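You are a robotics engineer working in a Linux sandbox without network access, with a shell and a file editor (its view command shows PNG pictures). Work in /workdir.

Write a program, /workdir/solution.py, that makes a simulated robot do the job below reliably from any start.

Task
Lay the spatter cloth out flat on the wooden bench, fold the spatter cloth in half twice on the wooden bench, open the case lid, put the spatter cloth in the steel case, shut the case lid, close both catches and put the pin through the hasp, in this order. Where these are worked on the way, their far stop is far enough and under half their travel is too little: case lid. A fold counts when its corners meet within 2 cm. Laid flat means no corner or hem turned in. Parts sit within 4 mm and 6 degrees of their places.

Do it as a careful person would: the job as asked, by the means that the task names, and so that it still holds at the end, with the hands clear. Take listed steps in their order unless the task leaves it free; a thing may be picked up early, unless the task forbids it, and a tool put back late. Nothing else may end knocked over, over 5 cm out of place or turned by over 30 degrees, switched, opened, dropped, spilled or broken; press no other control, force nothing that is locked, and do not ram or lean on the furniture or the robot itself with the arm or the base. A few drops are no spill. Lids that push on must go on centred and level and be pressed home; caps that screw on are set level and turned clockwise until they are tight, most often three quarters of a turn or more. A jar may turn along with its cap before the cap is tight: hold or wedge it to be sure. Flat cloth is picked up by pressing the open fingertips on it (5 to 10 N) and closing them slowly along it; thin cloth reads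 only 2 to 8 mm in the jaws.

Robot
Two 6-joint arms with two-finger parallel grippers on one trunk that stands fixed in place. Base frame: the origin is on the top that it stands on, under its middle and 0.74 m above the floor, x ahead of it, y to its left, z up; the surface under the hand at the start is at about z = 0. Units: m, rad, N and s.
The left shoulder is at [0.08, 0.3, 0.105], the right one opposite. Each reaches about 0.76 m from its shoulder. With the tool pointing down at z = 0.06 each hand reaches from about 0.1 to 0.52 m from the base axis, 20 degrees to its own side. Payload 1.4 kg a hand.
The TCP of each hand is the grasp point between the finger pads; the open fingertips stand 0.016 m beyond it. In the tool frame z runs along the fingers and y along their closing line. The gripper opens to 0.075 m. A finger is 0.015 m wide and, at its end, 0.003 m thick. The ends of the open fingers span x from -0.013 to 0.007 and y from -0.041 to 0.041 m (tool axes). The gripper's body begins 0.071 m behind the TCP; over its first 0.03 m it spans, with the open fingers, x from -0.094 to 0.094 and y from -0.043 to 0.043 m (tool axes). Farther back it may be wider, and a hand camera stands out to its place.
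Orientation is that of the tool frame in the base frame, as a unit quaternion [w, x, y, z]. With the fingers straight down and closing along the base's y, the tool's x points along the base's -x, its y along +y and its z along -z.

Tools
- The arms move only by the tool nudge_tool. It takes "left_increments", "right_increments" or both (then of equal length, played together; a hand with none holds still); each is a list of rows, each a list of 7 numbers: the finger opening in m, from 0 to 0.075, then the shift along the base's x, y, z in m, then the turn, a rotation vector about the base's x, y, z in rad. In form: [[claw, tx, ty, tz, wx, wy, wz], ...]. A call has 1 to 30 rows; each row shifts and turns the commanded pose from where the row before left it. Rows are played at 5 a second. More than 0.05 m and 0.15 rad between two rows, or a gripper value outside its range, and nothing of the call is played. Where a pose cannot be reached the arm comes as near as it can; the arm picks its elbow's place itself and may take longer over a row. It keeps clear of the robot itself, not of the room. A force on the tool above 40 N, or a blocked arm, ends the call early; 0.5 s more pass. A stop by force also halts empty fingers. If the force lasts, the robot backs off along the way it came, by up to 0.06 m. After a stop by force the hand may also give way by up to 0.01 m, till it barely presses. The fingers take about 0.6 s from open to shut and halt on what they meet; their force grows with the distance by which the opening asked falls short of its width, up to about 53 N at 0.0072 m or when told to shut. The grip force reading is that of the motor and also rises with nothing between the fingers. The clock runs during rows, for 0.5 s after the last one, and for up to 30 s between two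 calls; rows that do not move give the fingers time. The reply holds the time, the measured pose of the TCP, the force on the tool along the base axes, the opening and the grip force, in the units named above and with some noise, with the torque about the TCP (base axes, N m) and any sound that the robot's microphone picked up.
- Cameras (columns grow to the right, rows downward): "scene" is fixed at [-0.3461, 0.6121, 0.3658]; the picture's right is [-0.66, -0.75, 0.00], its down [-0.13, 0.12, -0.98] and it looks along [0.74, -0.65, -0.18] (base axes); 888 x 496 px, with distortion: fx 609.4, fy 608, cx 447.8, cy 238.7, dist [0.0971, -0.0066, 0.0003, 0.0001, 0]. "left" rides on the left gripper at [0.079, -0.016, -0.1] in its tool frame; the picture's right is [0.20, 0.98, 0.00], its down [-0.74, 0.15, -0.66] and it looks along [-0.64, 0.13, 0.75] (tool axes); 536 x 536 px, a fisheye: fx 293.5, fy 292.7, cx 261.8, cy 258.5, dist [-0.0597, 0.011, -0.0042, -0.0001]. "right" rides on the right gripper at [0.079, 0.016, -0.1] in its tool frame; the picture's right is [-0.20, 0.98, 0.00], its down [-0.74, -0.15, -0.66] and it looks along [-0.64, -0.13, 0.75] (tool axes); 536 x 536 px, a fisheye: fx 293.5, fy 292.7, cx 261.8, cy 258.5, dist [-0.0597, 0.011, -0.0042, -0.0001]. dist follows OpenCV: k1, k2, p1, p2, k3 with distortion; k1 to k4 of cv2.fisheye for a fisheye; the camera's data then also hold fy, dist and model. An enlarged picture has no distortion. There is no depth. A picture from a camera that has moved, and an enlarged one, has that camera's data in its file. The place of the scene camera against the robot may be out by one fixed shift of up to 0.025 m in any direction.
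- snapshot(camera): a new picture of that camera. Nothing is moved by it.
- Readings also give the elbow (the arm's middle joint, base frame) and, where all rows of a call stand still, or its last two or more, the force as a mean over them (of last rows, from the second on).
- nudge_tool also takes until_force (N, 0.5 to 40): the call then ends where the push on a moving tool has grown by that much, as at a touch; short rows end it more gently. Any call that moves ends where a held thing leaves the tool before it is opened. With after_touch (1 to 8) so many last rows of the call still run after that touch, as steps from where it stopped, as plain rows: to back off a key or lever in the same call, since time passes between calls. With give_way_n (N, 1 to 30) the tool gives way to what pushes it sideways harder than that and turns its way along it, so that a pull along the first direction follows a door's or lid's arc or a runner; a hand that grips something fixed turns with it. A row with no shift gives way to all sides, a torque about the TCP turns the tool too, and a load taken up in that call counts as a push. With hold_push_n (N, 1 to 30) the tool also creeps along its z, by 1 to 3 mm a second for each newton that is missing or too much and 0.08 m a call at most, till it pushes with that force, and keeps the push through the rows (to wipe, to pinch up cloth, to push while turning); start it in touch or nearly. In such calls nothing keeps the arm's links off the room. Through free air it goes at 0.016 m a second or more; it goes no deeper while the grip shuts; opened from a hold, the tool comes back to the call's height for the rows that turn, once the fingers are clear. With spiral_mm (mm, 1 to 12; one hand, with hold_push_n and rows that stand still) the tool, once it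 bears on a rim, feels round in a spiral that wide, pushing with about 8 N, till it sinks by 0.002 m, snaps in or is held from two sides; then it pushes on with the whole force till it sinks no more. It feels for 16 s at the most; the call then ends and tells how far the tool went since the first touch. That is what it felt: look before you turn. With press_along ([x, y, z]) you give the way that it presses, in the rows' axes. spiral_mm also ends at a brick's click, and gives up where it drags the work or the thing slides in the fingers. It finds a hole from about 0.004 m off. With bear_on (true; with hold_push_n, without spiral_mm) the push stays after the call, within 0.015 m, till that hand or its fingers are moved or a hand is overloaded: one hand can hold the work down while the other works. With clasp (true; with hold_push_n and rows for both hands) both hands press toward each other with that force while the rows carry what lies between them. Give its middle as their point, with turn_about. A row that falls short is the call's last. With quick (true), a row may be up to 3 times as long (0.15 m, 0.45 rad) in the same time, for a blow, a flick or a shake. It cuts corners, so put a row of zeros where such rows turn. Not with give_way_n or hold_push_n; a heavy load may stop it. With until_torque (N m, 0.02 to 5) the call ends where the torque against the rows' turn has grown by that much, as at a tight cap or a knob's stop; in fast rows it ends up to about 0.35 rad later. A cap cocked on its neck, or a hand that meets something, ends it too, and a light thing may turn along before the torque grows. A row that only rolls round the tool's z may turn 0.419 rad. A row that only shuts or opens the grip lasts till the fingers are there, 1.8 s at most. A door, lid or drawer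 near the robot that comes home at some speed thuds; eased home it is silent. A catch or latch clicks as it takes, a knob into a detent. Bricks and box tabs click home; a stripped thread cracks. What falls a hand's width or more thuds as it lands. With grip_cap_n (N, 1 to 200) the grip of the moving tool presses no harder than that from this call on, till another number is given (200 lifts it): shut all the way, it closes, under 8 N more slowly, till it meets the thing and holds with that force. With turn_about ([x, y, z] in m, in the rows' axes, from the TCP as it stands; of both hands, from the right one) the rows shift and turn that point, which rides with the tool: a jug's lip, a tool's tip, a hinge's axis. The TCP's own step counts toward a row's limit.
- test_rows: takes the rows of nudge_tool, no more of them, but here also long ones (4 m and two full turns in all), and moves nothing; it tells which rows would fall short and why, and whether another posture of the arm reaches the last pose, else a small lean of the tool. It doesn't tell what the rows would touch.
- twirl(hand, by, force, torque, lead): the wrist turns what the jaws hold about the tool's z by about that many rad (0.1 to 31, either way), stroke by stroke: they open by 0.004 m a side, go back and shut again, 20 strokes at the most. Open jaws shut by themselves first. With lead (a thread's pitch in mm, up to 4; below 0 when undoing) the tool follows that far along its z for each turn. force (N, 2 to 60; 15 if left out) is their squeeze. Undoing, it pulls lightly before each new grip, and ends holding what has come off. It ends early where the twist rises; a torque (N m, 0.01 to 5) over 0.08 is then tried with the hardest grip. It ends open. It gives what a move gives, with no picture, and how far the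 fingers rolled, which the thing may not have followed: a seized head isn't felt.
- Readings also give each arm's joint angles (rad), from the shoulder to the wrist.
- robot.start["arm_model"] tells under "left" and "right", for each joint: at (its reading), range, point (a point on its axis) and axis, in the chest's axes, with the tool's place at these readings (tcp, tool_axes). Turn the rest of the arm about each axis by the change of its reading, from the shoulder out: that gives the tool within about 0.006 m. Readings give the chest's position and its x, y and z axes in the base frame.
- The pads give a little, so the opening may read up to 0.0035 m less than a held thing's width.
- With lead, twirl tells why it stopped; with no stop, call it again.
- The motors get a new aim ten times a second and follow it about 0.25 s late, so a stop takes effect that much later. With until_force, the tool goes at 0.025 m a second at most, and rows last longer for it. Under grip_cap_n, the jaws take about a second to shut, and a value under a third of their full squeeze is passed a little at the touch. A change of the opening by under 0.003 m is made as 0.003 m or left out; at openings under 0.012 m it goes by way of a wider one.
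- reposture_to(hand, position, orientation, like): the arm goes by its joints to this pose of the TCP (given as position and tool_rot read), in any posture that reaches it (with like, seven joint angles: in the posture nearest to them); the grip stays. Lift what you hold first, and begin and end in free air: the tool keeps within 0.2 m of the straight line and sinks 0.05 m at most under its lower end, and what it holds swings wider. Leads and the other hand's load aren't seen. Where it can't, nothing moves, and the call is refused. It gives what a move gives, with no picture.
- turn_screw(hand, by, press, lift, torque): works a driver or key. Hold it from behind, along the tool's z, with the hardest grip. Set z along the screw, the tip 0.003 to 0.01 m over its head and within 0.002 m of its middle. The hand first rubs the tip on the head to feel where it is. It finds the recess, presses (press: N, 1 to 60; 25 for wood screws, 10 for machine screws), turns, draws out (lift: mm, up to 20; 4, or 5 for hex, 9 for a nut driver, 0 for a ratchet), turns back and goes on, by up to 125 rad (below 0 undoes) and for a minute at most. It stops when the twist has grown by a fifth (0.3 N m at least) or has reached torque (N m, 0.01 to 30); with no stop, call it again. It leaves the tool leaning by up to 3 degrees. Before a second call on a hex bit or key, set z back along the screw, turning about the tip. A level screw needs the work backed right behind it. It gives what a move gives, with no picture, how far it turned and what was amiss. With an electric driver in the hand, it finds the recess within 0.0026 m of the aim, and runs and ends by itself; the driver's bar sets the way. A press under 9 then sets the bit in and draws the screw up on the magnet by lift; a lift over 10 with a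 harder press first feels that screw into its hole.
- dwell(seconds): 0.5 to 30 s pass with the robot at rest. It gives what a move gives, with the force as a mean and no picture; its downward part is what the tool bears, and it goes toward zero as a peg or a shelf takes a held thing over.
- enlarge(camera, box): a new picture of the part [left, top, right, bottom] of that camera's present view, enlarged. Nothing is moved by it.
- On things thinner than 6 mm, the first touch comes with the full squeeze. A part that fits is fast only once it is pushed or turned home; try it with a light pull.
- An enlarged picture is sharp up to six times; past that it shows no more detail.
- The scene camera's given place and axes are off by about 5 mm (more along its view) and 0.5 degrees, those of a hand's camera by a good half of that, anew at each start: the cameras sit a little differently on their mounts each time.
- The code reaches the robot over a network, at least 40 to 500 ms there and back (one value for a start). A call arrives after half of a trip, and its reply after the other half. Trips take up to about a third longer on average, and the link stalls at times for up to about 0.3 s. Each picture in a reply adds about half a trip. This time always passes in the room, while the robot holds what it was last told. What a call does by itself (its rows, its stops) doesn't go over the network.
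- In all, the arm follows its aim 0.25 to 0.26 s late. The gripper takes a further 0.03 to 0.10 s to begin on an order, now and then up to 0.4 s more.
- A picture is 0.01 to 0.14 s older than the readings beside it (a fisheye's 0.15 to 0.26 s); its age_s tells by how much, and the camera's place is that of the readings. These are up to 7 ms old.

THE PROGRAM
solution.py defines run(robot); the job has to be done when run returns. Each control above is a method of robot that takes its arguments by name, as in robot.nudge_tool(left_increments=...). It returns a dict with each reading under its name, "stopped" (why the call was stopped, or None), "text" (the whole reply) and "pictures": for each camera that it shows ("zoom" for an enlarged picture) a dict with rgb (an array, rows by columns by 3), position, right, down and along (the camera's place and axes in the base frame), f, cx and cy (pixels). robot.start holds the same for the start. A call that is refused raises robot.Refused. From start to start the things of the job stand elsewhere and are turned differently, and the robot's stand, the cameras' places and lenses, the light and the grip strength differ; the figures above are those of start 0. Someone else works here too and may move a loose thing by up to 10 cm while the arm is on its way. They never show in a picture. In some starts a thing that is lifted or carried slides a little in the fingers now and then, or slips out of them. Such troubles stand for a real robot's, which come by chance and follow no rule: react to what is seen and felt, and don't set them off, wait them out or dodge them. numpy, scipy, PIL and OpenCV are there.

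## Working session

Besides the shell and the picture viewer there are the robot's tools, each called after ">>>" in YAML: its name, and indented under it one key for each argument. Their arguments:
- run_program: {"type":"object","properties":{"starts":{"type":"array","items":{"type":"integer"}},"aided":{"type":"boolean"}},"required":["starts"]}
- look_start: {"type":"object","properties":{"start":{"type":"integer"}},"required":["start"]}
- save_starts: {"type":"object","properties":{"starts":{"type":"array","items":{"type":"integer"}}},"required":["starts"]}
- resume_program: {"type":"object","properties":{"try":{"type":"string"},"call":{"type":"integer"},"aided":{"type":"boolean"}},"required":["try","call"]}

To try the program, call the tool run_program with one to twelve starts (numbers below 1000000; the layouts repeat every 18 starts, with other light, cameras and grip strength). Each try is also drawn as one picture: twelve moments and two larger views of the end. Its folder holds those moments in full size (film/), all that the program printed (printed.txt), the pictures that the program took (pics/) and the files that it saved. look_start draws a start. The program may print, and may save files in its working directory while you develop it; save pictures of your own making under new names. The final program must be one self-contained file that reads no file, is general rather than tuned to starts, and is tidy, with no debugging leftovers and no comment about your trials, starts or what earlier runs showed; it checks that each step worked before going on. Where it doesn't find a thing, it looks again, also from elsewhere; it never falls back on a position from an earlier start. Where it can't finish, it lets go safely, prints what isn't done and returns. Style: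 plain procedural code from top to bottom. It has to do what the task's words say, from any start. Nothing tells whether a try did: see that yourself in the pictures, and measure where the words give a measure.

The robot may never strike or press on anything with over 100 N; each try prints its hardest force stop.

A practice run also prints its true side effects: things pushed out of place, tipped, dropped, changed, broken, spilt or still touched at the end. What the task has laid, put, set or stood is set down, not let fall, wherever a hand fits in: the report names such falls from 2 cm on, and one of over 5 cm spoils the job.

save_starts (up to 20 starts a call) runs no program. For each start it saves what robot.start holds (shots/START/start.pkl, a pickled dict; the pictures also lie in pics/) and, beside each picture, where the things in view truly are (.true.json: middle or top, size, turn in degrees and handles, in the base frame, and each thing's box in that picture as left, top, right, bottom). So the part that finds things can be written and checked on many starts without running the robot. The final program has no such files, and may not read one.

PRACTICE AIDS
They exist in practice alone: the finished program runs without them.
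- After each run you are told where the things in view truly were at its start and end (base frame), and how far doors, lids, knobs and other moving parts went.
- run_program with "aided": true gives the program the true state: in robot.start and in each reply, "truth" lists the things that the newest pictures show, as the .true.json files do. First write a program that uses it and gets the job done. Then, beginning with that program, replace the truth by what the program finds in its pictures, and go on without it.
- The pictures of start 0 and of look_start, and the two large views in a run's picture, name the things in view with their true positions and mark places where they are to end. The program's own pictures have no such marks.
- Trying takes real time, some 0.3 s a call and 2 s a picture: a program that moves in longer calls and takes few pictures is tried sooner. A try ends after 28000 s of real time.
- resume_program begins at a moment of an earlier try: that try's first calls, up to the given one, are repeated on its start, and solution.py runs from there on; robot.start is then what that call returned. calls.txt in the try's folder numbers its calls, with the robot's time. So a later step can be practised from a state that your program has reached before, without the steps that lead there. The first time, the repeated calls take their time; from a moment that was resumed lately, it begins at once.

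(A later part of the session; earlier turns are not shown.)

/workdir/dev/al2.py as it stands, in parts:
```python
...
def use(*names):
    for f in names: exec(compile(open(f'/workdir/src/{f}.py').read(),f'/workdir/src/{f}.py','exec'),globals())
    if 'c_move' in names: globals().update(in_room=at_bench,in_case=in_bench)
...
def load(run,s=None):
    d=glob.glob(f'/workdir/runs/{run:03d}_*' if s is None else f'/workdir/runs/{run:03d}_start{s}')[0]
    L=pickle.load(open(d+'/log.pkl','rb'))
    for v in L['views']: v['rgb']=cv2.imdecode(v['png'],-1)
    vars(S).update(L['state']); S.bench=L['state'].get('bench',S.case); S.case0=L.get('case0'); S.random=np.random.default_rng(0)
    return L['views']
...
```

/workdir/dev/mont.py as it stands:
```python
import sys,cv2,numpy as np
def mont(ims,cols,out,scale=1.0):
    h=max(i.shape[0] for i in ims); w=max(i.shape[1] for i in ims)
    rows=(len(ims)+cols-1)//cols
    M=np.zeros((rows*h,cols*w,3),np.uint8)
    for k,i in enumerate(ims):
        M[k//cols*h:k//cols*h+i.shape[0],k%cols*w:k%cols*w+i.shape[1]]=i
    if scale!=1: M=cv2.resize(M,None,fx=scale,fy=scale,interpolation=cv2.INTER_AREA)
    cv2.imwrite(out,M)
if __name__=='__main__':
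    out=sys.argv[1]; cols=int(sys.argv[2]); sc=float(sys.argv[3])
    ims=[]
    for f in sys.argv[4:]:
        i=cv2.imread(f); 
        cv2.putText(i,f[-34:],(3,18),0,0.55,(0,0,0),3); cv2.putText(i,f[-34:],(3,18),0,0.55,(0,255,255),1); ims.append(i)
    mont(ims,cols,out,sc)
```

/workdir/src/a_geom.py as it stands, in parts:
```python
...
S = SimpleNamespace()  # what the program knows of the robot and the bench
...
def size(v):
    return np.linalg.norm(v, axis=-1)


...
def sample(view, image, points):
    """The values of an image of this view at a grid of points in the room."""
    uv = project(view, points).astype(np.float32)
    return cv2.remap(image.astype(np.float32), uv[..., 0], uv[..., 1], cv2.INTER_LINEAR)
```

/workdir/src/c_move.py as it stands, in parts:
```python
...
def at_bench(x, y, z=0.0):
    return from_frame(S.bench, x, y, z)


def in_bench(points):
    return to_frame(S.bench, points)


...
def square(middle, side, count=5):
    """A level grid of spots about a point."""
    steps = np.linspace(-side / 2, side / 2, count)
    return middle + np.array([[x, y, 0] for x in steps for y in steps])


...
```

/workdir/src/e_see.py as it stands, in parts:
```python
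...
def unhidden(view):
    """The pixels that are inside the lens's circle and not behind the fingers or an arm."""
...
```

```bash
cd /workdir; cat src/f_flat.py
```

```text
# ---------------------------------------------------------------- sliding the cloth on the bench

LANE = -0.33  # the middle line of the free bench, in the bench's frame


def out_from_robot(x):
    """The case frame's x for a place so far ahead of the robot."""
    return x - S.bench[0]


def away():
    return level(S.bench[2])


def plan_stroke(hand, start, end, shun=(0, 0, 0), other=False):
    """How the shut fingertips best slide from start to end, the hand leaning away from the direction `shun`.

    Returns the cost, the joint readings above the start, and those along the way."""
    share = np.array([0, 0, 0.33, 0.67, 1, 1])
    points = start + share[:, None] * (end - start) + np.array([HOVER, 0, 0, 0, 0, HOVER])[:, None] * UP
    best = np.zeros(5)
    for spread in (1, 0.4, 0.15):
        tries = best + np.linspace(0, spread, 150)[:, None] ** 0.5 * S.random.normal(size=(150, 5)) * [0.5, 0.3, 0.35, 0.2, 1.2]
        lean, swing = (tries[:, [k]] + tries[:, [k + 1]] * (share - 0.5) for k in (0, 2))
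        R = hand_axes(heading(points - arm_base(hand)), lean) @ turn(0, swing) @ turn(2, tries[:, 4:])
        q = joints_at(hand, points, R)
        cost = 2 + 2 * R[..., 2, 2] - 0.7 * R[..., 2] @ shun + 0.25 * (R[..., 0] @ unit(end - start)) ** 2
        cost = cost.mean(1) + strain(hand, q, 0, other=other).max(1) + 0.01 * tries[:, 4] ** 2
        best, path = tries[np.argmin(cost)], q[np.argmin(cost)]
    return SimpleNamespace(hand=hand, cost=cost.min(), above=path[0], whole=path, path=path[1:-1], start=start, end=end)


def set_on(stroke, push, from_outside=0.0):
    """Press the shut fingertips on the start of a stroke, coming in low from `from_outside` ahead of it."""
    hand, ahead = stroke.hand, from_outside * unit(stroke.end - stroke.start)
    R = true_tool(hand, stroke.above, S.errors[hand])[1]
    hover(hand, stroke.start + ahead, R, 0)
    if from_outside:
        go(hand, stroke.start + ahead + 0.014 * UP)
        settle({hand: stroke.start + ahead + 0.012 * UP}, 0.003)
    bear_down({hand: stroke.start}, push)


def slide(strokes, push):
    return follow({s.hand: through(s.path, 6) for s in strokes}, 0.012, hold_push_n=push, press_along=[0, 0, -1])


def lift_off(hands):
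    ease(hands, 0.03)
    shift(hands, 0.04 * UP)


def drag(moves, from_outside=0.0):
    """Press the cloth and slide it, with both hands at once if they can. moves: for each hand, start and end."""
    strokes, other = {}, False
    for hand in ("left", "right", "left") if len(moves) > 1 else moves:
        strokes[hand] = plan_stroke(hand, *moves[hand], other=other)
        other = strokes[hand].whole
    turns = [list(strokes.values())]
    if max(stroke.cost for stroke in turns[0]) > 3:
        turns = [[min((plan_stroke(hand, *move) for hand in SIDE), key=lambda stroke: stroke.cost)] for move in moves.values()]
    for strokes in turns:
        note("drag", *(x for s in strokes for x in (s.hand, s.cost, in_bench(s.start), in_bench(s.end))))  # dev
        if max(stroke.cost for stroke in strokes) <= 3:
            if len(strokes) == 1:
                park(OTHER[strokes[0].hand])
            for stroke in strokes[::-1]:
                set_on(stroke, 6, from_outside)
            slide(strokes, 6)
            lift_off([stroke.hand for stroke in strokes])


def turn_cloth(middle, to, angle, push=5):
    """Press the open fingertips on the middle of the cloth, and turn it as they slide it to another place."""
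    share = np.linspace(0, 1, 25)
    points = middle + share[:, None] * (to - middle)
    R = hand_axes(heading(middle - arm_base("right")) + np.linspace(-0.8, 0.8, 9)[:, None] + (share - 0.5) * angle)
    paths = joints_at("right", points, R)
    costs = strain("right", paths, OPEN).max(1) + 0.01 * abs(paths[..., 5]).max(1)
    note("turn", angle, costs.min())  # dev
    if not costs.min() < 3:
        return drag({"right": (middle, to)})
    hover("right", middle + 0.02 * UP, R[np.argmin(costs), 0], OPEN)
    bear_down({"right": middle + 0.003 * UP}, push)
    follow({"right": paths[np.argmin(costs)]}, 0.012, hold_push_n=push, press_along=[0, 0, -1])
    lift_off(["right"])


def near_edge(hand):
    """The bench frame's x from which on a hand can pinch a corner at its side of the lane."""
    for x in out_from_robot(np.arange(0.15, 0.26, 0.01)):
        point = grip_place(hand, at_bench(x, LANE + SIDE[hand] * CLOTH / 2), S.bench[2])
        if stance(hand, point, S.bench[2], BITE + GAP, other=False)[1] < 0.15:
            break
    return x


def push_back(corners):
    """Slide corners that lie too near the robot away from it. True if there were any."""
    short = {hand: S.near[hand] - in_bench(corner)[0] for hand, corner in corners.items()}
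    if max(short.values()) < 0.01:
        return False
    starts = {hand: corner * [1, 1, 0] + 0.062 * away() + 0.03 * SIDE[hand] * np.cross(away(), UP)
              for hand, corner in corners.items() if short[hand] > -0.01}
    drag({hand: (start, start + (max(short.values()) + 0.012) * away()) for hand, start in starts.items()})
    return True


# ---------------------------------------------------------------- taking a hem and laying it down

INSET = 0.018  # from a corner to the grip, along the hem
BITE, GAP = 0.038, 0.012  # from the hem to the finger on the cloth, and to the finger on the bench
TUCK = 0.031  # how far the hem springs out from the fingertips when they open
HANG = 0.273  # how far the cloth hangs below them


def grip_place(hand, corner, way):
    """Where a hand pinches a corner, closing along the heading `way` into the cloth."""
    return corner * [1, 1, 0] + (BITE - GAP) / 2 * level(way) + INSET * level(way - SIDE[hand] * np.pi / 2)


def is_bare(view, point):
    spots = square(point, 0.01)[None]
    return sample(view, wooden(view) * unhidden(view), spots).mean() > 0.7


def take_corners(ends, tilt=0.0, scoop=False):
    """Pinch two corners, each across its own hem as far as the arms allow. True if both are held."""
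    square_on = heading(into_cloth({hand: end["point"] for hand, end in ends.items()}))
    for share in (1, 0.6, 0.3, 0):
        ways = {hand: square_on + share * wrap(heading(end["inward"]) + SIDE[hand] * np.pi / 4 - square_on)
                for hand, end in ends.items()}
        points = {hand: grip_place(hand, end["point"], ways[hand]) for hand, end in ends.items()}
        axes, cost = stances(points, ways, BITE + GAP, tilt)
        if cost < 2:
            break
    note("take", cost, share, wrap(ways["left"] - square_on), wrap(ways["right"] - square_on))  # dev
    if cost > 4:
        return False
    for hand in ("right", "left"):
        hover(hand, points[hand], axes[hand], BITE + GAP)
    for hand, end in ends.items():
        view = look(hand)
        seen = corner_near(view, end["point"], end["inward"])
        if seen is not None:
            points[hand] = grip_place(hand, seen[0], ways[hand])
        elif is_bare(view, end["point"] + 0.03 * end["inward"]):
            return False
    if not pinch(points, scoop * level(square_on)):
        let_go(SIDE)
        return False
    for hand in SIDE:
        turn_held([hand], S.bench[2] - ways[hand])
    return True


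def hang(x):
    """Lift the held hem over the lane and draw it taut. Returns the places at x on the bench for the hands."""
    span = min(size(between_hands()), 0.26) - 0.01
    places = abreast(max(x, out_from_robot(0.31)), LANE, HANG + 0.03, span)
    carry({hand: [(tip_pose(hand)[0] + place) / 2 + 0.04 * UP, place] for hand, place in places.items()}, step=0.025)
    if all(map(holds, SIDE)):
        span = stretch(0.266) - 0.004
    scene()  # dev
    return abreast(x, LANE, 0, span)


def draw(places, way, path, within=0.002, **options):
    """Take the hands through steps (ahead, height) from their places on the bench, and settle them at the last."""
    routes = {hand: [place + ahead * way + z * UP for ahead, z in path] for hand, place in places.items()}
    carry(routes, **options)
    settle({hand: route[-1] for hand, route in routes.items()}, within)


def lay_sheet():
    """Hang the cloth by its held hem and lay it down toward the robot."""
    reach = out_from_robot(0.45 + 0.2 * max(S.bench[1] - 0.095, 0))
    places = hang(min(LEAFLET_X - 0.015, S.near["right"] + CLOTH, reach))
    draw(places, -away(), [(-0.02, HANG + 0.01)], 0.006)
    draw(places, -away(), [(-0.01, HANG - 0.016), (0.03, HANG - 0.04), (0.13, HANG - 0.11), (0.21, 0.072), (HANG, RELEASE)])
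    let_go(SIDE)


def lay_lower_half():
    """Hang the cloth by its held hem and lay its lower half down away from the robot. Returns the start's places."""
    places = hang(min(out_from_robot(0.27), LEAFLET_X - 0.19))
    draw(places, away(), [(-0.018, HANG + 0.014)], 0.004, step=0.012)
    path = [(0.016, HANG - 0.014), (0.055, 0.235), (0.125, 0.18), (0.2, 0.1), (0.145, 0.092)]
    draw(places, away(), path, 0.006)
    return places


def swap_hems():
    """Lay the held cloth down so that its other hem lies nearest."""
    draw(lay_lower_half(), away(), [(0.1, 0.065), (0.085, RELEASE)], 0.006)
    let_go(SIDE)


# ---------------------------------------------------------------- laying the cloth flat

def near_ends(corners, mask):
    """The cloth's near left and near right corner; where none is seen, the rim's outermost point there."""
    rim, options = rim_of(mask), {}
    for hand, side in SIDE.items():
        inward = level(S.bench[2] - side * np.pi / 4)
        outermost = dict(point=rim[np.argmin(rim @ inward)], inward=inward, doubt=4.5, rough=1, seen=False)
        options[hand] = [dict(end, cost=end["doubt"] + (end["point"] - outermost["point"]) @ inward / 0.03 - 2 * end["inward"] @ inward)
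                         for end in [outermost] + [dict(corner, seen=True) for corner in corners] if end["inward"] @ inward > 0.35]
    pairs = [(left, right) for left in options["left"] for right in options["right"]]
    return dict(zip(SIDE, min(pairs, key=lambda pair: pair[0]["cost"] + pair[1]["cost"] + 9 * (
        pair[0]["inward"] @ pair[1]["inward"] < -0.7) + 20 * (size(pair[0]["point"] - pair[1]["point"]) < 0.09))))


def hems_between(corners, mask):
    """How doubtful it is that a whole hem lies straight between two corners, and these; the surest first."""
    hems, rim = [], rim_of(mask)
    for pair in itertools.permutations(corners, 2):
        ends = {hand: corner["point"] for hand, corner in zip(SIDE, pair)}
        way = into_cloth(ends)
        askew = [wrap(heading(corner["inward"]) - heading(way) + side * np.pi / 4) for corner, side in zip(pair, (1, -1))]
        short, bulge = CLOTH - size(ends["right"] - ends["left"]), -((rim - ends["left"]) @ way).min()
        hems.append((pair[0]["doubt"] + pair[1]["doubt"] + abs(np.array(askew)).sum() / 0.3 + max(short / 0.03, -short / 0.008)
                     + bulge / 0.015, ends))
    return sorted(hems, key=lambda hem: hem[0])


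def best_hem(corners, mask, just_laid):
    """By how much the cloth must turn for the hem that is best to take to face the robot; None if none is seen."""
    options = []
    for doubt, ends in hems_between(corners, mask):
        angle = wrap(S.bench[2] - heading(into_cloth(ends)))
        note("hem", doubt, angle, *map(truth_of, ends.values())) if doubt < 18 else 0  # dev
        if doubt < 14:
            options.append((doubt + 2.5 * abs(np.sin(angle)) + (0.5 if just_laid else -1.5) * np.cos(angle), angle))
    return min(options)[1] if options else None


def pull_out(ends):
    """Draw the two near corners toward the robot and apart."""
    moves = {}
    for hand, end in ends.items():
        start = end["point"] * [1, 1, 0] + (0.014 if end["seen"] and end["rough"] > 0.05 else 0.021) * end["inward"]
        x = in_bench(start)[0]
        x = min(x, np.clip(x - 0.035, S.near[hand] + 0.015, S.near["right"] + 0.035))
        moves[hand] = start, at_bench(x, LANE + SIDE[hand] * 0.131), end["inward"]
    drag(moves, 0.03)


def is_flat(mask):
    """True if an outline is that of the whole cloth, out to each corner."""
    rim, (box, _) = rim_of(mask), bundle(mask)
    corners = rim[np.argmax(rim @ (box - box.mean(0)).T, 0)]
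    sides, diagonals = size(corners - np.roll(corners, 1, 0)), size(corners[:2] - corners[2:])
    note("flat?", spread_of(mask), sides, diagonals)  # dev
    return spread_of(mask) > 0.965 and sides.min() > 0.93 * CLOTH and diagonals.min() > 0.95 * np.sqrt(2) * CLOTH


def lane_middle():
    return at_bench(out_from_robot(0.315), LANE)


def turn_heap(views, mask):
    """Turn the heap so that a corner of it points to the near left or the near right. Returns a new survey."""
    corners = sure_corners(views)
    aim = S.bench[2] + np.pi / 4 - (heading(corners[0]["inward"]) if corners else 0)
    to_turn = 1.7 + wrap(aim - 1.7, np.pi / 2)
    for _ in range(3):
        if to_turn < 0.55:
            break
        turn_cloth(middle_of(mask), lane_middle(), min(1.15 * to_turn, 2.3))
        before, (views, mask) = mask, survey(lane_middle())
        to_turn -= turn_between(before, mask)
        state("turned"); note("to_turn", to_turn)  # dev
    return views, mask


def take_near_corners(views, mask):
    """Draw out the two corners that lie nearest and pinch them. True if both are held."""
    pulls, tilts = 0, [0, 0, 0.05, -0.03, 0.05]
    while tilts:
        ends = near_ends(sure_corners(views), mask)
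        span = size(ends["left"]["point"] - ends["right"]["point"])
        note("ends", span, *(x for e in ends.values() for x in (truth_of(e["point"]), e["doubt"], e["rough"])))  # dev
        if pulls < 2 and (span < 0.27 or max(end["rough"] for end in ends.values()) > 0.07):
            pull_out(ends)
            pulls += 1
        else:
            tilt = tilts.pop(0)
            if (len(tilts) < 2 or not push_back({hand: end["point"] for hand, end in ends.items()})) and take_corners(ends, tilt):
                return True
            pulls -= len(tilts) == 2
        views, mask = survey(middle_of(mask))
        state("near")  # dev
    return False


def lay_flat():
    """Hang the cloth by two corners and lay it down, till it lies flat. Returns a survey of it."""
    just_laid, turns = False, 0
    for attempt in range(14):
        views, mask = survey(lane_middle())
        state("flat")  # dev
        if is_flat(mask):
            return views, mask
        angle = best_hem(sure_corners(views), mask, just_laid) if attempt else None
        if angle is None and spread_of(mask) < 0.42 and not attempt % 4:
            views, mask = turn_heap(views, mask)
        elif angle is not None and 0.55 < abs(angle) < 2.5 and turns < 3:
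            turn_cloth(middle_of(mask), lane_middle(), np.clip(2 * angle, -2.3, 2.3))
            just_laid, turns = False, turns + 1
            continue
        swap = just_laid if angle is None else abs(angle) >= 2.5
        just_laid, turns = False, 0
        try:
            if take_near_corners(views, mask):
                note("SWAP" if swap else "LAY")  # dev
                swap_hems() if swap else lay_sheet()
                just_laid = not swap
        except Failed:
            note("FAILED", traceback.format_exc()[-300:])  # dev
            put_down()
    raise Failed("the cloth does not lie flat")
```

```bash
cd /workdir; cat src/g_fold.py src/dev.py src/z_main.py; cat dev/al2.py; sed -n 1,40p dev/v18.py
```

```text
# ---------------------------------------------------------------- folding

def near_corners(views, mask):
    """The two near corners of the cloth as it lies flat or folded once."""
    box = bundle(mask)[0]
    points = end_in(views, {"left": box[0], "right": box[1]}, 0.03)[0]
    way = heading(into_cloth(points))
    return {hand: dict(point=point, inward=level(way - SIDE[hand] * np.pi / 4)) for hand, point in points.items()}


def take_hem(views, mask, scoop):
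    """Pinch the near corners of the flat cloth, or with `scoop` of the top layer of the folded one. True if held."""
    for tilt in (0, 0, 0.05, -0.03):
        ends = near_corners(views, mask)
        if (tilt or not push_back({hand: end["point"] for hand, end in ends.items()})) and take_corners(ends, tilt, scoop):
            return True
        views, mask = survey(middle_of(mask))
        state("hem")  # dev
    return False


def fold_first():
    """Lay the lower half of the held cloth on the bench and bring the held hem back onto its end."""
    for _ in range(3):
        places = lay_lower_half()
        middle, span = (places["left"] + places["right"]) / 2, size(places["right"] - places["left"])
        corners = {hand: middle + SIDE[hand] * CLOTH / 2 * np.cross(UP, away()) + 0.001 * UP for hand in SIDE}
        corners, misfit = end_in([look(hand) for hand in SIDE], corners, 0.05)
        way = into_cloth(corners)
        askew = wrap(heading(way) - S.bench[2])
        note("bottom", misfit, askew, *(x for c in corners.values() for x in (in_bench(c), truth_of(c))))  # dev
        if (misfit < 0.0015 and abs(askew) < 0.12) or not all(map(holds, SIDE)):
            break
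    along, first = np.cross(way, UP), corners["left"] * [1, 1, 0] + (CLOTH - span) / 2 * np.cross(way, UP)
    places = {"left": first - 0.004 * along, "right": first + (span - 0.004) * along}
    turn_held(SIDE, askew)
    draw(places, way, [(0.1, 0.075), (0.06, 0.05), (TUCK + 0.002, RELEASE)], step=0.012)
    for hand in SIDE: look(hand)  # dev
    let_go(SIDE)
    for hand in SIDE: look(hand)  # dev


def is_folded(mask, length):
    """True if an outline is that of the cloth folded evenly to half its breadth and to this length."""
    sides = bundle(mask)[1]
    note("folded?", sides, mask.sum() * CELL ** 2 / sides.prod())  # dev
    even = mask.sum() * CELL ** 2 > 0.87 * sides.prod()
    return even and abs(sides[0] - length - 0.003) < 0.022 and abs(sides[1] - CLOTH / 2 - 0.005) < 0.02


def take_edge(edge, way, bite, tilt, rise=0.0):
    """Pinch all layers at a point of an edge with the right hand. True if cloth is then held."""
    point = edge * [1, 1, 0] + (bite - GAP) / 2 * way + rise * UP
    R, cost = stance("right", point, heading(way), bite + GAP, tilt)
    note("take_edge", cost, R[:, 2])  # dev
    if cost > 6:
        return False
    hover("right", point, R, bite + GAP)
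    if is_bare(look("right"), edge + 0.02 * way):
        return False
    if not pinch({"right": point}):
        let_go(["right"])
    return holds("right") and S.grip["right"] == 0


def fold_second(views, mask, tilt):
    """Take the right end of the strip over onto its left end. False if it was not taken whole."""
    box = bundle(mask)[0]
    right_end = end_in(views, {"left": box[1], "right": box[2]}, 0.03)[0]
    left_end = end_in(views, {"left": box[3], "right": box[0]}, 0.03)[0]
    way = into_cloth(right_end)
    hem = right_end["left"] * [1, 1, 0] + 0.072 * np.cross(way, UP)
    x, y, _ = in_bench(hem)
    if x < TRAY_X + 0.015 and y < TRAY_Y + GAP + 0.005:
        start = (box[0] + box[3]) * [0.5, 0.5, 0] - 0.07 * way
        turn_cloth(start, start + (TRAY_Y + GAP + 0.015 - y) * way, 0)
        return False
    if not take_edge(hem, way, BITE, tilt):
        return False
    draw({"right": hem}, way, [(0.07, 0.058)], 0.006, step=0.012)
    view = look("right")
    band = hem + np.arange(-0.07, 0.05, 0.002)[:, None, None] * np.cross(way, UP) + np.arange(0, 0.012, 0.002)[:, None] * way
    left_behind = sample(view, (orangeness(view) > 0.5) * unhidden(view), band).mean()
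    note("left behind", left_behind, sample(view, unhidden(view), band).mean())  # dev
    if left_behind > 0.6 or not holds("right"):
        draw({"right": hem}, way, [(0.025, RELEASE)], 0.004, step=0.012)
        let_go(["right"], OPEN)
        return False
    draw({"right": hem}, way, [(0.11, 0.09), (0.155, 0.105), (0.2, 0.085)], 0.006, step=0.012)
    views = [look("right"), look_over("left", square((box[0] + box[3]) / 2, 0.14), distance=0.3)]
    left_end, misfit = end_in(views, left_end)
    back = into_cloth(left_end)
    note("left end", misfit, wrap(heading(-back) - heading(way)), in_bench(left_end["right"]), truth_of(left_end["right"]))  # dev
    park("left")
    turn_held(["right"], heading(-back) - heading(way))
    aim = left_end["right"] * [1, 1, 0] + 0.072 * np.cross(UP, back)
    draw({"right": aim}, back, [(0.055, 0.056), (TUCK, RELEASE)], step=0.012)
    look("right")  # dev
    fingers(["right"], [0.012, OPEN / 2, OPEN, OPEN])
    shift(["right"], 0.02 * UP - 0.05 * tip_pose("right")[1][:, 2], 0.015)
    return True


def fold_twice():
    """Lay the cloth flat and fold it twice, anew from where it is not as it should be."""
    for _ in range(4):
        views, mask = lay_flat()
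        for scoop in (False, True, True):
            if not take_hem(views, mask, scoop):
                break
            fold_first()
            views, mask = survey(lane_middle())
            state("fold1")  # dev
            if is_folded(mask, CLOTH):
                break
        for tilt in (0.09, 0.12, 0.06, 0.15):
            if not is_folded(mask, CLOTH):
                break
            fold_second(views, mask, tilt)
            views, mask = survey(middle_of(mask))
            state("fold2")  # dev
        if is_folded(mask, CLOTH / 2):
            return
    raise Failed("the folds are not even")


# ---------------------------------------------------------------- putting the cloth in the case

def lay_in_case(length):
    """Carry the packet, held by its crease, over the open case and lay it on the floor from the hinge on."""
    way, drop = level(S.case[2] - np.pi / 2), length - BITE
    far, upright = {"right": at_case(0, length / 2 + 0.005, 0.004)}, S.held["right"]
    carry({"right": [tip_pose("right")[0] * [1, 1, 0] + (drop + 0.11) * UP]}, step=0.015)
    scene()  # dev
    draw(far, way, [(0.15, drop + 0.11), (0.05, drop + 0.1), (0.005, drop + 0.05), (0, drop + 0.012)], 0.004, step=0.015)
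    scene(); look("right")  # dev
    S.held["right"] = spin(0.35 * np.cross(UP, way)) @ upright
    draw(far, way, [(0.008, drop - 0.012), (0.05, drop - 0.035), (drop - 0.03, 0.05), (drop + 0.004, 0.022)], step=0.012)
    look("right")  # dev
    fingers(["right"], [0.016, 0.035, 0.055, 0.055])
    look("right")  # dev
    shift(["right"], 0.03 * UP - 0.06 * tip_pose("right")[1][:, 2], 0.015)


def lies_in_case():
    """True if views from above show cloth on the case's floor and none on or over its walls."""
    x, y = np.meshgrid(*[np.arange(-0.14, 0.14, 0.002)] * 2)
    ring, views = np.maximum(abs(x), abs(y)), []
    for _ in range(2):
        views.append(look_over("right", square(at_case(0, 0, 0.004), 0.2), views, 0.3))
    orange = np.min([sample(view, (orangeness(view) > 0.5) | (unhidden(view) == 0), at_case(x, y, 0.05)) for view in views], 0)
    seen = np.max([sample(view, unhidden(view), at_case(x, y, 0.05)) for view in views], 0)
    inside, over = ((orange * seen)[where].sum() * 0.002 ** 2 for where in (ring < 0.1, ring > 0.107))
    state("stowed"); note("in case", inside, over)  # dev
    return inside > 0.008 and over < 0.0001


def stow():
    for tilt in (0.14, 0.1, 0.18, 0.14):
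        box, sides = bundle(survey(lane_middle())[1])
        crease, way = (box[1] + box[2]) / 2, unit(box[0] - box[1])
        if take_edge(crease, way, 0.045, tilt, 0.003):
            turn_held(["right"], S.case[2] + np.pi / 2 - heading(way))
            lay_in_case(sides[0])
            if lies_in_case():
                return
    raise Failed("the cloth is not in the case")


import pickle, time, traceback, collections
LOG = []; TXT = []; D = SimpleNamespace(calls=0, t0=time.time(), truth={}, start=None, case0=None)
def fmt(x):
    if isinstance(x, (np.ndarray, list, tuple)):
        try: return str(np.round(np.array(x, float), 4).tolist()).replace(' ', '')
        except Exception: return str(x)
    return f'{x:.4g}' if isinstance(x, (float, np.floating)) else str(x)
def note(*a):
    TXT.append(f'[{D.calls} t={S.reply["clock"]:.0f} w={time.time()-D.t0:.0f}] ' + ' '.join(map(fmt, a)))
def keep_view(view):
    v = dict(view); v['png'] = cv2.imencode('.jpg', v.pop('rgb'), [cv2.IMWRITE_JPEG_QUALITY, 97, cv2.IMWRITE_JPEG_SAMPLING_FACTOR, cv2.IMWRITE_JPEG_SAMPLING_FACTOR_444])[1]; v['call'] = D.calls; v['truth'] = dict(D.truth); v['case'] = S.case
    v['where'] = [f.name for f in traceback.extract_stack()[-7:-2] if f.name[0] != '<']; v['errors'] = S.errors[view['hand']] if view.get('hand') in SIDE else None
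    LOG.append(v)
    t = D.truth['spatter cloth']
    note('  view', len(LOG) - 1, view.get('hand'), '/'.join(v['where'][-3:]), in_bench(true_corners()).round(3), t['lies_open'], t['top_z'])
BLANK = dict(now=-1, centre=[0, 0, 0], yaw=0, own_corners=np.zeros((4, 3)), lies_open=-1, top_z=-1)
def take_truth(r):
    for t in (r.get('truth') or [])[::-1]:
        if t['name'] == 'steel case':
            k = [k for k in t if k.startswith('top') and np.size(t[k]) == 3]
            if not k: continue
            t = dict(t, centre=t[k[0]])
        D.truth[t['name']] = {**BLANK, **t}
    if D.case0 is None and D.truth['steel case'] is not BLANK: D.case0 = np.array(D.truth['steel case']['centre']) * [1, 1, 0]
class Proxy:
    def __init__(self, robot):
        self.r = robot; self.start = robot.start; self.Refused = robot.Refused
        D.truth = {k: BLANK for k in ('spatter cloth', 'steel case', 'case lid', 'locking pin')}; take_truth(robot.start)
    def __getattr__(self, name):
        def call(**kw):
            if S.reply['clock'] > LIMIT and not getattr(D, 'over', 0): D.over = 1; raise RuntimeError('time')
            r = getattr(self.r, name)(**kw); D.calls += 1; take_truth(r)
            if 'left_position' in r:
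                S.reply = r
                where = '/'.join(f.name for f in traceback.extract_stack()[-6:-1] if f.name not in ('play', 'follow', 'run', 'main', '<module>'))
                extra = [l for l in r['text'].split('\n') if l and not l.startswith(('left', 'right', 'chest', 'clock'))]
                for h in SIDE:
                    if h + '_increments' in kw or kw.get('hand') == h or name == 'dwell':
                        note('   ', where, h[0], len(kw.get(h + '_increments', [])), 'tip', in_bench(tip_pose(h)[0]), 'F', r[h + '_force'], 'w', r[h + '_grip_width'], r[h + '_grip_force'], r['stopped'] or '', *extra)
            return r
        return call
def dump():
    pickle.dump(dict(views=LOG, state={k: v for k, v in vars(S).items() if k not in ('robot', 'reply', 'random')}, start=D.start, case0=D.case0), open('log.pkl', 'wb'))
    open('log.txt', 'w').write('\n'.join(TXT) + '\n')
def scene(tag=''):
    v = dict(S.robot.snapshot(camera='scene')['pictures']['scene']); keep_view(v)
main, LIMIT = run, 1250
def run(robot):
    robot = Proxy(robot)
    try: main(robot)
    except Exception:
        TXT.append(traceback.format_exc()); print(traceback.format_exc()[-200:])
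    finally: dump()
def in_truth(p):
    return at_bench(*(np.array(p, float) - (0 if D.case0 is None else D.case0)).T)
def true_corners():
    return in_truth(D.truth['spatter cloth']['own_corners'])
def state(tag):
    T=D.truth['spatter cloth']; c=in_bench(true_corners())
    note('STATE',tag,T['lies_open'],T['top_z'],c.round(3),'pairs mm',[round(1000*size(c[i]-c[j])) for i,j in ((0,1),(3,2),(0,3),(1,2),(0,2),(1,3))]); LOG[-1]['tag']=str(tag)
def truth_of(p):
    d=size((true_corners()-p)[:,:2]); return f'c{d.argmin()}:{1000*d.min():.0f}'
def dev_resume(robot):
    begin(robot); vars(S).update(pickle.loads(SAVED)['state']); D.case0=pickle.loads(SAVED)['case0']; S.lid_open=False
    robot.start=dict(robot.start,pictures={h:robot.snapshot(camera=h)['pictures'][h] for h in SIDE})
    S.grip={h:(width(h) if width(h)>.01 else 0) for h in SIDE}


# ---------------------------------------------------------------- the job

def get_ready():
    find_case()
    S.near = {hand: near_edge(hand) for hand in SIDE}
    clear_lane()


def run(robot):
    begin(robot)
    steps = [(get_ready, "find the things"), (fold_twice, "lay the cloth flat and fold it twice"),
             (open_lid, "open the lid"), (stow, "put the cloth in the case"), (shut_lid, "shut the lid"),
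             (close_catches, "close the catches"), (pin_the_hasp, "put the pin through the hasp")]
    try:
        while steps:
            steps[0][0]()
            steps.pop(0)
        for hand in SIDE:
            park(hand)
        print("Done.")
    except (Failed, robot.Refused) as why:
        print(f"Stopped: {why}. Not done: {', '.join(name for _, name in steps) or 'nothing'}.")
        put_down()
import sys,glob,json,os,pickle,time
sys.path.insert(0,'/workdir/dev')
from mont import mont
def use(*names):
    for f in names: exec(compile(open(f'/workdir/src/{f}.py').read(),f'/workdir/src/{f}.py','exec'),globals())
    if 'c_move' in names: globals().update(in_room=at_bench,in_case=in_bench)
def note(*a): pass
use('a_geom')
np.set_printoptions(suppress=True,precision=4,linewidth=170)
def oldshots(d):
    out=[]; last=None
    for e in pickle.load(open(d+'/log.pkl','rb')):
        if 'left_position' in e: last=e
        if 'rgb' in e and e['cam'] in SIDE:
            c=dict(e['pictures'][e['cam']]); c.update(rgb=e['rgb'],hand=e['cam'],q=read_joints(last,e['cam']),grip=last[e['cam']+'_grip_width'],tag=e['tag'],truth=e.get('truth')); out.append(c)
    return out
def startpkl(s): return pickle.load(open(f'/workdir/shots/{s}/start.pkl','rb'))
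CS=[(.37,.095),(.32,.095),(.32,.095),(.37,.045),(.42,.095),(.32,.095),(.42,.095),(.42,.045),(.32,.145),(.37,.095),(.42,.095),(.32,.095),(.42,.045),(.37,.145),(.32,.095),(.32,.095),(.32,.145),(.32,.195)]
def load(run,s=None):
    d=glob.glob(f'/workdir/runs/{run:03d}_*' if s is None else f'/workdir/runs/{run:03d}_start{s}')[0]
    L=pickle.load(open(d+'/log.pkl','rb'))
    for v in L['views']: v['rgb']=cv2.imdecode(v['png'],-1)
    vars(S).update(L['state']); S.bench=L['state'].get('bench',S.case); S.case0=L.get('case0'); S.random=np.random.default_rng(0)
    return L['views']
def bgr(v,label=''):
    im=v['rgb'][...,::-1].copy()
    if label: cv2.putText(im,str(label),(3,20),0,0.6,(0,0,0),4); cv2.putText(im,str(label),(3,20),0,0.6,(0,255,255),1)
    return im
def dots(im,v,P,col=(255,0,255),r=2):
    for u in project(v,np.reshape(P,(-1,3))):
        if np.isfinite(u).all() and abs(u).max()<5000: cv2.circle(im,tuple(u.round().astype(int)),r,col,-1)
    return im
def to_map(P):
    l=in_case(P); return np.stack([(l[...,1]-MAP_Y[0])/CELL,(l[...,0]-MAP_X[0])/CELL],-1)
def topview(v,mask=None,corners=(),label='',s=None,box=(-.26,.16,-.56,-.12)):
    im=sample(v,v['rgb'],map_points())[...,::-1].astype(np.uint8).copy()
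    if mask is not None: cv2.drawContours(im,[outline(mask)],-1,(255,255,255),1)
    a=((np.array(box[:2])-MAP_X[0])/CELL).round().astype(int); b=((np.array(box[2:])-MAP_Y[0])/CELL).round().astype(int)
    im=im[a[0]:a[1],b[0]:b[1]][::-1,::-1].copy()
    px=lambda P:tuple((np.array([b[1]-1,a[1]-1])-to_map(P)).round().astype(int))
    for c in corners:
        for e in c['edges']: cv2.line(im,px(c['point']),px(c['point']+e['along']*e['run']),(0,255,0),1)
        cv2.putText(im,f"{c['doubt']:.1f}",px(c['point']-c['inward']*0.02),0,0.5,(0,0,0),2)
    t=v['truth'].get('spatter cloth')
    if t and s is not None:
        for k,c in enumerate(np.array(t['own_corners'])-[*CS[s%18],0]):
            p=px(in_room(*c)); cv2.circle(im,p,2,(255,0,0),-1); cv2.putText(im,str(k),p,0,0.5,(255,0,0),2)
        label=f"{label} {t['lies_open']} {t['top_z']}"
    cv2.putText(im,str(label),(5,20),0,0.6,(0,0,0),4); cv2.putText(im,str(label),(5,20),0,0.6,(255,255,255),1)
    return im
exec(open('/workdir/dev/al2.py').read()); use('b_calib','c_move','d_hold','e_see')
# tagged top views, one row per start
run=int(sys.argv[1]); ims=[]; cols=int(sys.argv[2]); first=int(os.environ.get('FIRST',0)); W=int(1900/cols)
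for s in map(int,sys.argv[3:]):
    V=load(run,s); row=[]
    for i,v in enumerate(V):
        if 'tag' in v:
            both=[u for u in V[max(i-2,0):i+1] if u.get('hand')=='right' and u['where'][-1]=='look_over']
            P=map_points(); u=max(both,key=lambda u:shows('right',u['q'],square(np.r_[np.mean(u['truth']['spatter cloth']['own_corners'],0)[:2],0],.3))[0].sum()) if 0 else both[0]
            row.append(cv2.resize(topview(u,label=f"s{s} {v['tag']}",s=s,box=(-.30,.15,-.58,-.13)),(W,W),interpolation=cv2.INTER_AREA))
    row=row[first:first+cols]; ims+=row+[np.zeros((W,W,3),np.uint8)]*(cols-len(row))
mont(ims,cols,'/workdir/dev/a.png',1.0)
```

```bash
cd /workdir; ls runs/028_start108; for s in 108 109 110 111 112 115 116 117 118 120 121 125; do echo "== $s"; grep -E "STATE (flat|fold|stow)|LAY|SWAP|FAILED" runs/028_start$s/log.txt | awk '{printf "%s ", substr($0,1,34)}' | sed 's/  */ /g' | cut -c1-10; done 2>/dev/null | head -0; grep -E "STATE" runs/028_start109/log.txt | head -3 | cut -c1-250
```

```text
calls.txt
film
film.png
log.pkl
log.txt
pics
printed.txt
solution.py
[62 t=128 w=183] STATE flat 0.29 0.072 [[-0.028,-0.282,0.001],[-0.016,-0.437,0.001],[-0.069,-0.336,0.054],[-0.149,-0.254,0.001]] pairs mm [155.0,126.0,124.0,126.0,86.0,226.0]
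[78 t=162 w=259] STATE turned 0.35 0.04 [[-0.126,-0.253,0.001],[0.056,-0.237,0.001],[-0.039,-0.345,0.036],[-0.067,-0.452,0.001]] pairs mm [183.0,116.0,208.0,148.0,131.0,248.0]
[108 t=219 w=374] STATE near 0.46 0.043 [[-0.147,-0.19,0.001],[0.06,-0.239,0.001],[-0.087,-0.36,0.003],[-0.126,-0.469,0.001]] pairs mm [213.0,116.0,280.0,190.0,180.0,296.0]
```

```bash
cd /workdir; cat > dev/sum.py <<'E'
import sys,re,glob
run=int(sys.argv[1])
ss=sys.argv[2:] or [d.split('start')[1] for d in sorted(glob.glob(f'/workdir/runs/{run:03d}_*'))]
for s in ss:
    out=[]
    for l in open(f'/workdir/runs/{run:03d}_start{s}/log.txt'):
        m=re.match(r'\[(\d+) t=(\d+) w=\d+\] (\S.*)',l)
        if not m: continue
        c,t,x=m.groups(); w=x.split()
        if w[0]=='STATE':
            pairs=[int(float(a)) for a in x.split('pairs mm ')[1].strip('[]').split(',')]
            if w[1]=='flat': out.append(f'\n  t{t} FLAT {w[2]}')
            elif w[1]=='fold1': out.append(f'F1{sorted(pairs)[:2]}')
            elif w[1] in('fold2','stowed'): out.append(f'{w[1]}[{max(pairs)}]')
            else: out.append(f'{w[1][0]}{w[2]}')
        elif w[0] in('LAY','SWAP','FAILED'): out.append(w[0])
        elif w[0]=='turn': out.append('T%.1f'%float(w[1]))
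        elif w[0]=='drag': out.append('d')
        elif w[0]=='bottom': out.append('b%.1f'%(1000*float(w[1])))
    print('==',s,''.join(' '+o for o in out).replace('\n',' |'))
E
python3 dev/sum.py 28
```

```text
== 108   |  t101 FLAT 0.3 T1.7 t0.36 d n0.53 d n0.57 LAY  |  t339 FLAT 0.99 d h0.96 d h0.95 b2.5 b2.8 b2.3 F1[9, 18] fold2[77] stowed[77] stowed[150]
== 109   |  t128 FLAT 0.29 T2.3 t0.35 d n0.46 LAY  |  t307 FLAT 0.98 d h0.91 b3.6 b3.7 b4.4 F1[16, 74] fold2[80] stowed[149]
== 110   |  t138 FLAT 0.28 T1.7 t0.29 d n0.38 d n0.4 LAY  |  t348 FLAT 0.97 d n0.86 SWAP  |  t466 FLAT 0.51 LAY  |  t538 FLAT 0.62 d n0.62 d n0.62 d n0.62 d n0.6 LAY  |  t814 FLAT 0.58 d n0.58 d n0.58 d n0.55 LAY  |  t1033 FLAT 0.62 T-2.3  |  t1067 FLAT 0.55 T2.3  |  t1097 FLAT 0.54 T-2.3  |  t1133 FLAT 0.53 d n0.64 d n0.64 d
== 111   |  t97 FLAT 0.29 T1.9 t0.35 d n0.42 n0.42 d n0.55 LAY  |  t344 FLAT 0.96 d n0.96 d n0.96 d n0.92 SWAP  |  t587 FLAT 0.56 n0.56 LAY  |  t713 FLAT 1 d h0.94 b0.2 F1[7, 13] fold2[54] stowed[79]
== 112   |  t120 FLAT 0.29 T2.0 t0.38 d n0.52 LAY  |  t327 FLAT 0.96 d h0.97 d h0.97 b2.0 b0.7 F1[24, 32] T0.0 fold2[312] T0.0 fold2[313] T0.0 fold2[314]  |  t682 FLAT 0.5 d n0.5 d n0.51 LAY  |  t876 FLAT 0.52 d n0.56 d n0.56 d n0.58 LAY  |  t1156 FLAT 1 d h0.98
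== 115   |  t94 FLAT 0.28 T2.3 t0.35 T0.8 t0.38 d n0.59 d n0.62 LAY  |  t346 FLAT 0.98 b1.8 b2.0 b1.6 F1[14, 22] fold2[103] stowed[33]
== 116   |  t100 FLAT 0.3 T1.8 t0.35 d n0.5 LAY  |  t258 FLAT 1 d h0.85 b0.6 F1[3, 4] fold2[52]
== 117   |  t155 FLAT 0.27 T1.9 t0.32 d n0.46 n0.47 n0.48 LAY  |  t427 FLAT 0.98 d h0.94 d h0.91 b1.8 b2.9 b6.9 F1[21, 53] b1000.0 b1000.0 b1000.0 F1[57, 66] h0.41 h0.41 h0.41 h0.41  |  t850 FLAT 0.41 T2.2 t0.42 d n0.44 d n0.44 LAY  |  t1061 FLAT 0.48 d n0.52 d n0.55 d n0.54 SWAP
== 118   |  t176 FLAT 0.27 T2.3 t0.33 d n0.52 LAY  |  t349 FLAT 1 d h0.98 d h0.95 b0.1 F1[20, 26] fold2[302] T0.0 fold2[305] T0.0 fold2[304] fold2[300]  |  t735 FLAT 0.51 LAY  |  t810 FLAT 0.47 T2.3  |  t846 FLAT 0.43 T2.3  |  t890 FLAT 0.43 LAY  |  t988 FLAT 0.5 d n0.52 LAY  |  t1106 FLAT 0.5 d n0.51 d n0.52 d n0.52
== 120   |  t91 FLAT 0.31 T2.0 t0.34 d n0.44 LAY  |  t254 FLAT 0.54 T2.3  |  t290 FLAT 0.51 LAY  |  t370 FLAT 0.99 d h0.92 b1.8 b1.8 b2.4 F1[10, 16] fold2[304] T0.0 fold2[306] T0.0 fold2[309] fold2[303]  |  t700 FLAT 0.5 n0.51 d n0.51 d n0.52 LAY  |  t921 FLAT 0.54 LAY  |  t997 FLAT 0.47 T-2.3  |  t1031 FLAT 0.42 d d n0.46 d n0.56 d FAILED  |  t1195 FLAT 0.58 d n0.61 d
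== 121   |  t123 FLAT 0.24 T2.1 t0.31 d n0.46 d n0.5 n0.49 LAY  |  t390 FLAT 0.76 T-2.3  |  t417 FLAT 0.56 T-1.3  |  t444 FLAT 0.5 LAY  |  t526 FLAT 0.96 d n0.97 d n0.95 d n0.93 SWAP  |  t763 FLAT 0.57 LAY  |  t848 FLAT 0.99 d h0.96 b11.2 b11.0 b11.7 F1[41, 45] h0.43 b1000.0 b1000.0 b1000.0 F1[51, 78] h0.4 h0.4 h0.4
== 125 
```

```bash
cd /workdir; python3 dev/v18.py 28 10 108 110 112 117 120 121 2>&1 | tail -3
```

```text
(no output)
```

View /workdir/dev/a.png

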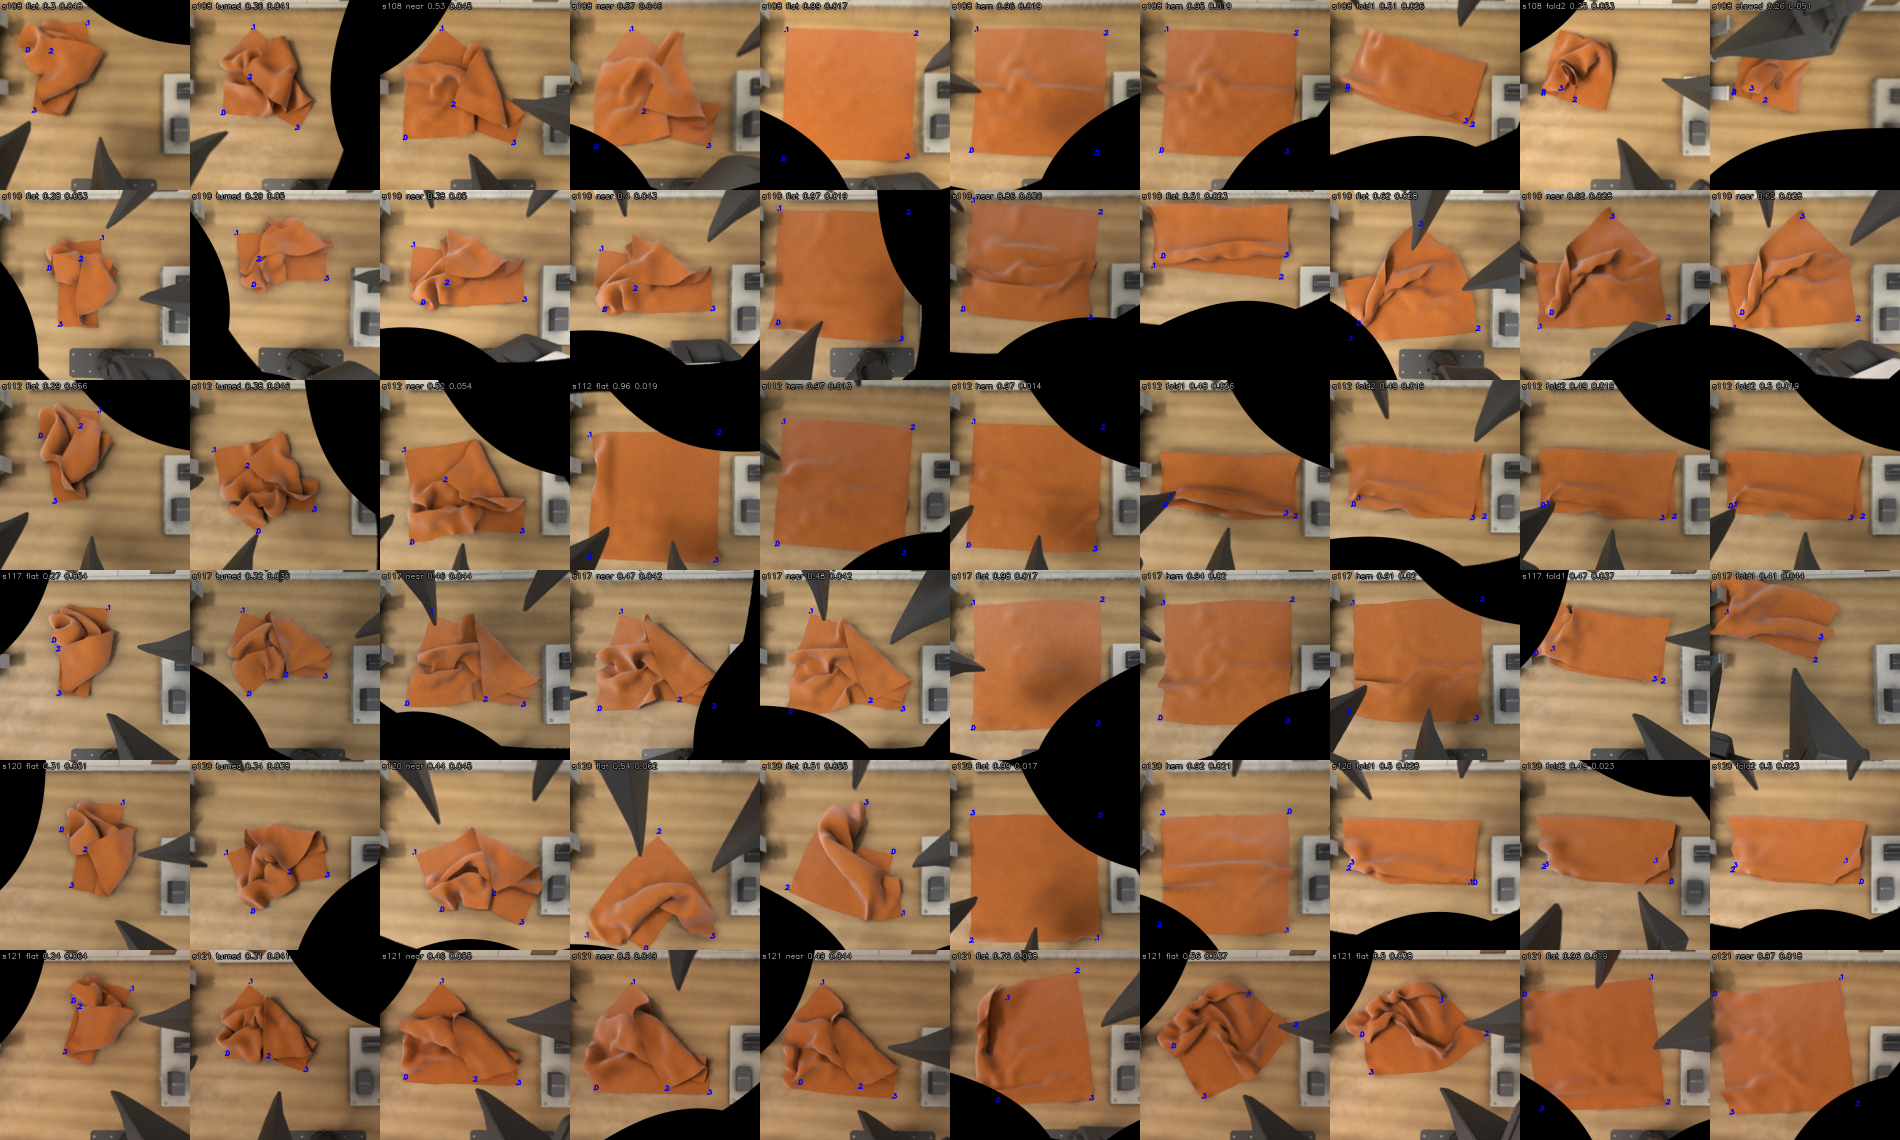

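```bash
cd /workdir; cat > dev/v26.py <<'E'
exec(open('/workdir/dev/al2.py').read()); use('b_calib','c_move','d_hold','e_see')
# tagged states: v26.py RUN TAGS(comma) COLS NMAX starts
run=int(sys.argv[1]); tags=sys.argv[2].split(','); cols=int(sys.argv[3]); nmax=int(sys.argv[4]); ims=[]; W=int(1900/cols)
ss=sys.argv[5:] or [d.split('start')[1] for d in sorted(glob.glob(f'/workdir/runs/{run:03d}_*'))]
for s in map(int,ss):
    V=load(run,s); n={t:0 for t in tags}
    for i,v in enumerate(V):
        if v.get('tag') in tags and n[v['tag']]<nmax:
            n[v['tag']]+=1
            both=[u for u in V[max(i-2,0):i+1] if u.get('hand')=='right' and u['where'][-1]=='look_over' and u['where'][-2]==v['where'][-2]]
            C=at_bench(*(np.array(v['truth']['spatter cloth']['own_corners'])-S.case0).T); m=at_bench(*(np.array(v['truth']['spatter cloth']['centre'])*[1,1,0]-S.case0))
            u=max(both,key=lambda u:sample(u,unhidden(u),square(m,.25,9)[None]).sum()-30*size(u['eye'][:2]-m[:2]))
            h=float(os.environ.get('H',.18)); z=float(os.environ.get('Z',.004)); l=in_bench(m); g=np.linspace(h,-h,W); P=at_bench(l[0]+g[:,None],l[1]+g,z)
            im=sample(u,u['rgb'],P)[...,::-1].astype(np.uint8).copy()
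            for k,c in enumerate(C):
                c2=in_bench(u['eye']+(c-u['eye'])*(z-u['eye'][2])/(c[2]-u['eye'][2])); p=(int((h-(c2[1]-l[1]))/2/h*W),int((h-(c2[0]-l[0]))/2/h*W))
                cv2.circle(im,p,2,(255,0,0),-1); cv2.putText(im,f'{k}:{c[2]*1000:.0f}',p,0,0.45,(255,0,0),1)
            lab=f"s{s} v{i} {v['tag']} top{v['truth']['spatter cloth']['top_z']}"
            cv2.putText(im,lab,(5,20),0,0.6,(0,0,0),4); cv2.putText(im,lab,(5,20),0,0.6,(255,255,255),1); ims.append(im)
mont(ims,cols,'/workdir/dev/a.png',1.0)
E
python3 dev/v26.py 28 fold1,fold2 5 1
```

```text
(no output)
```

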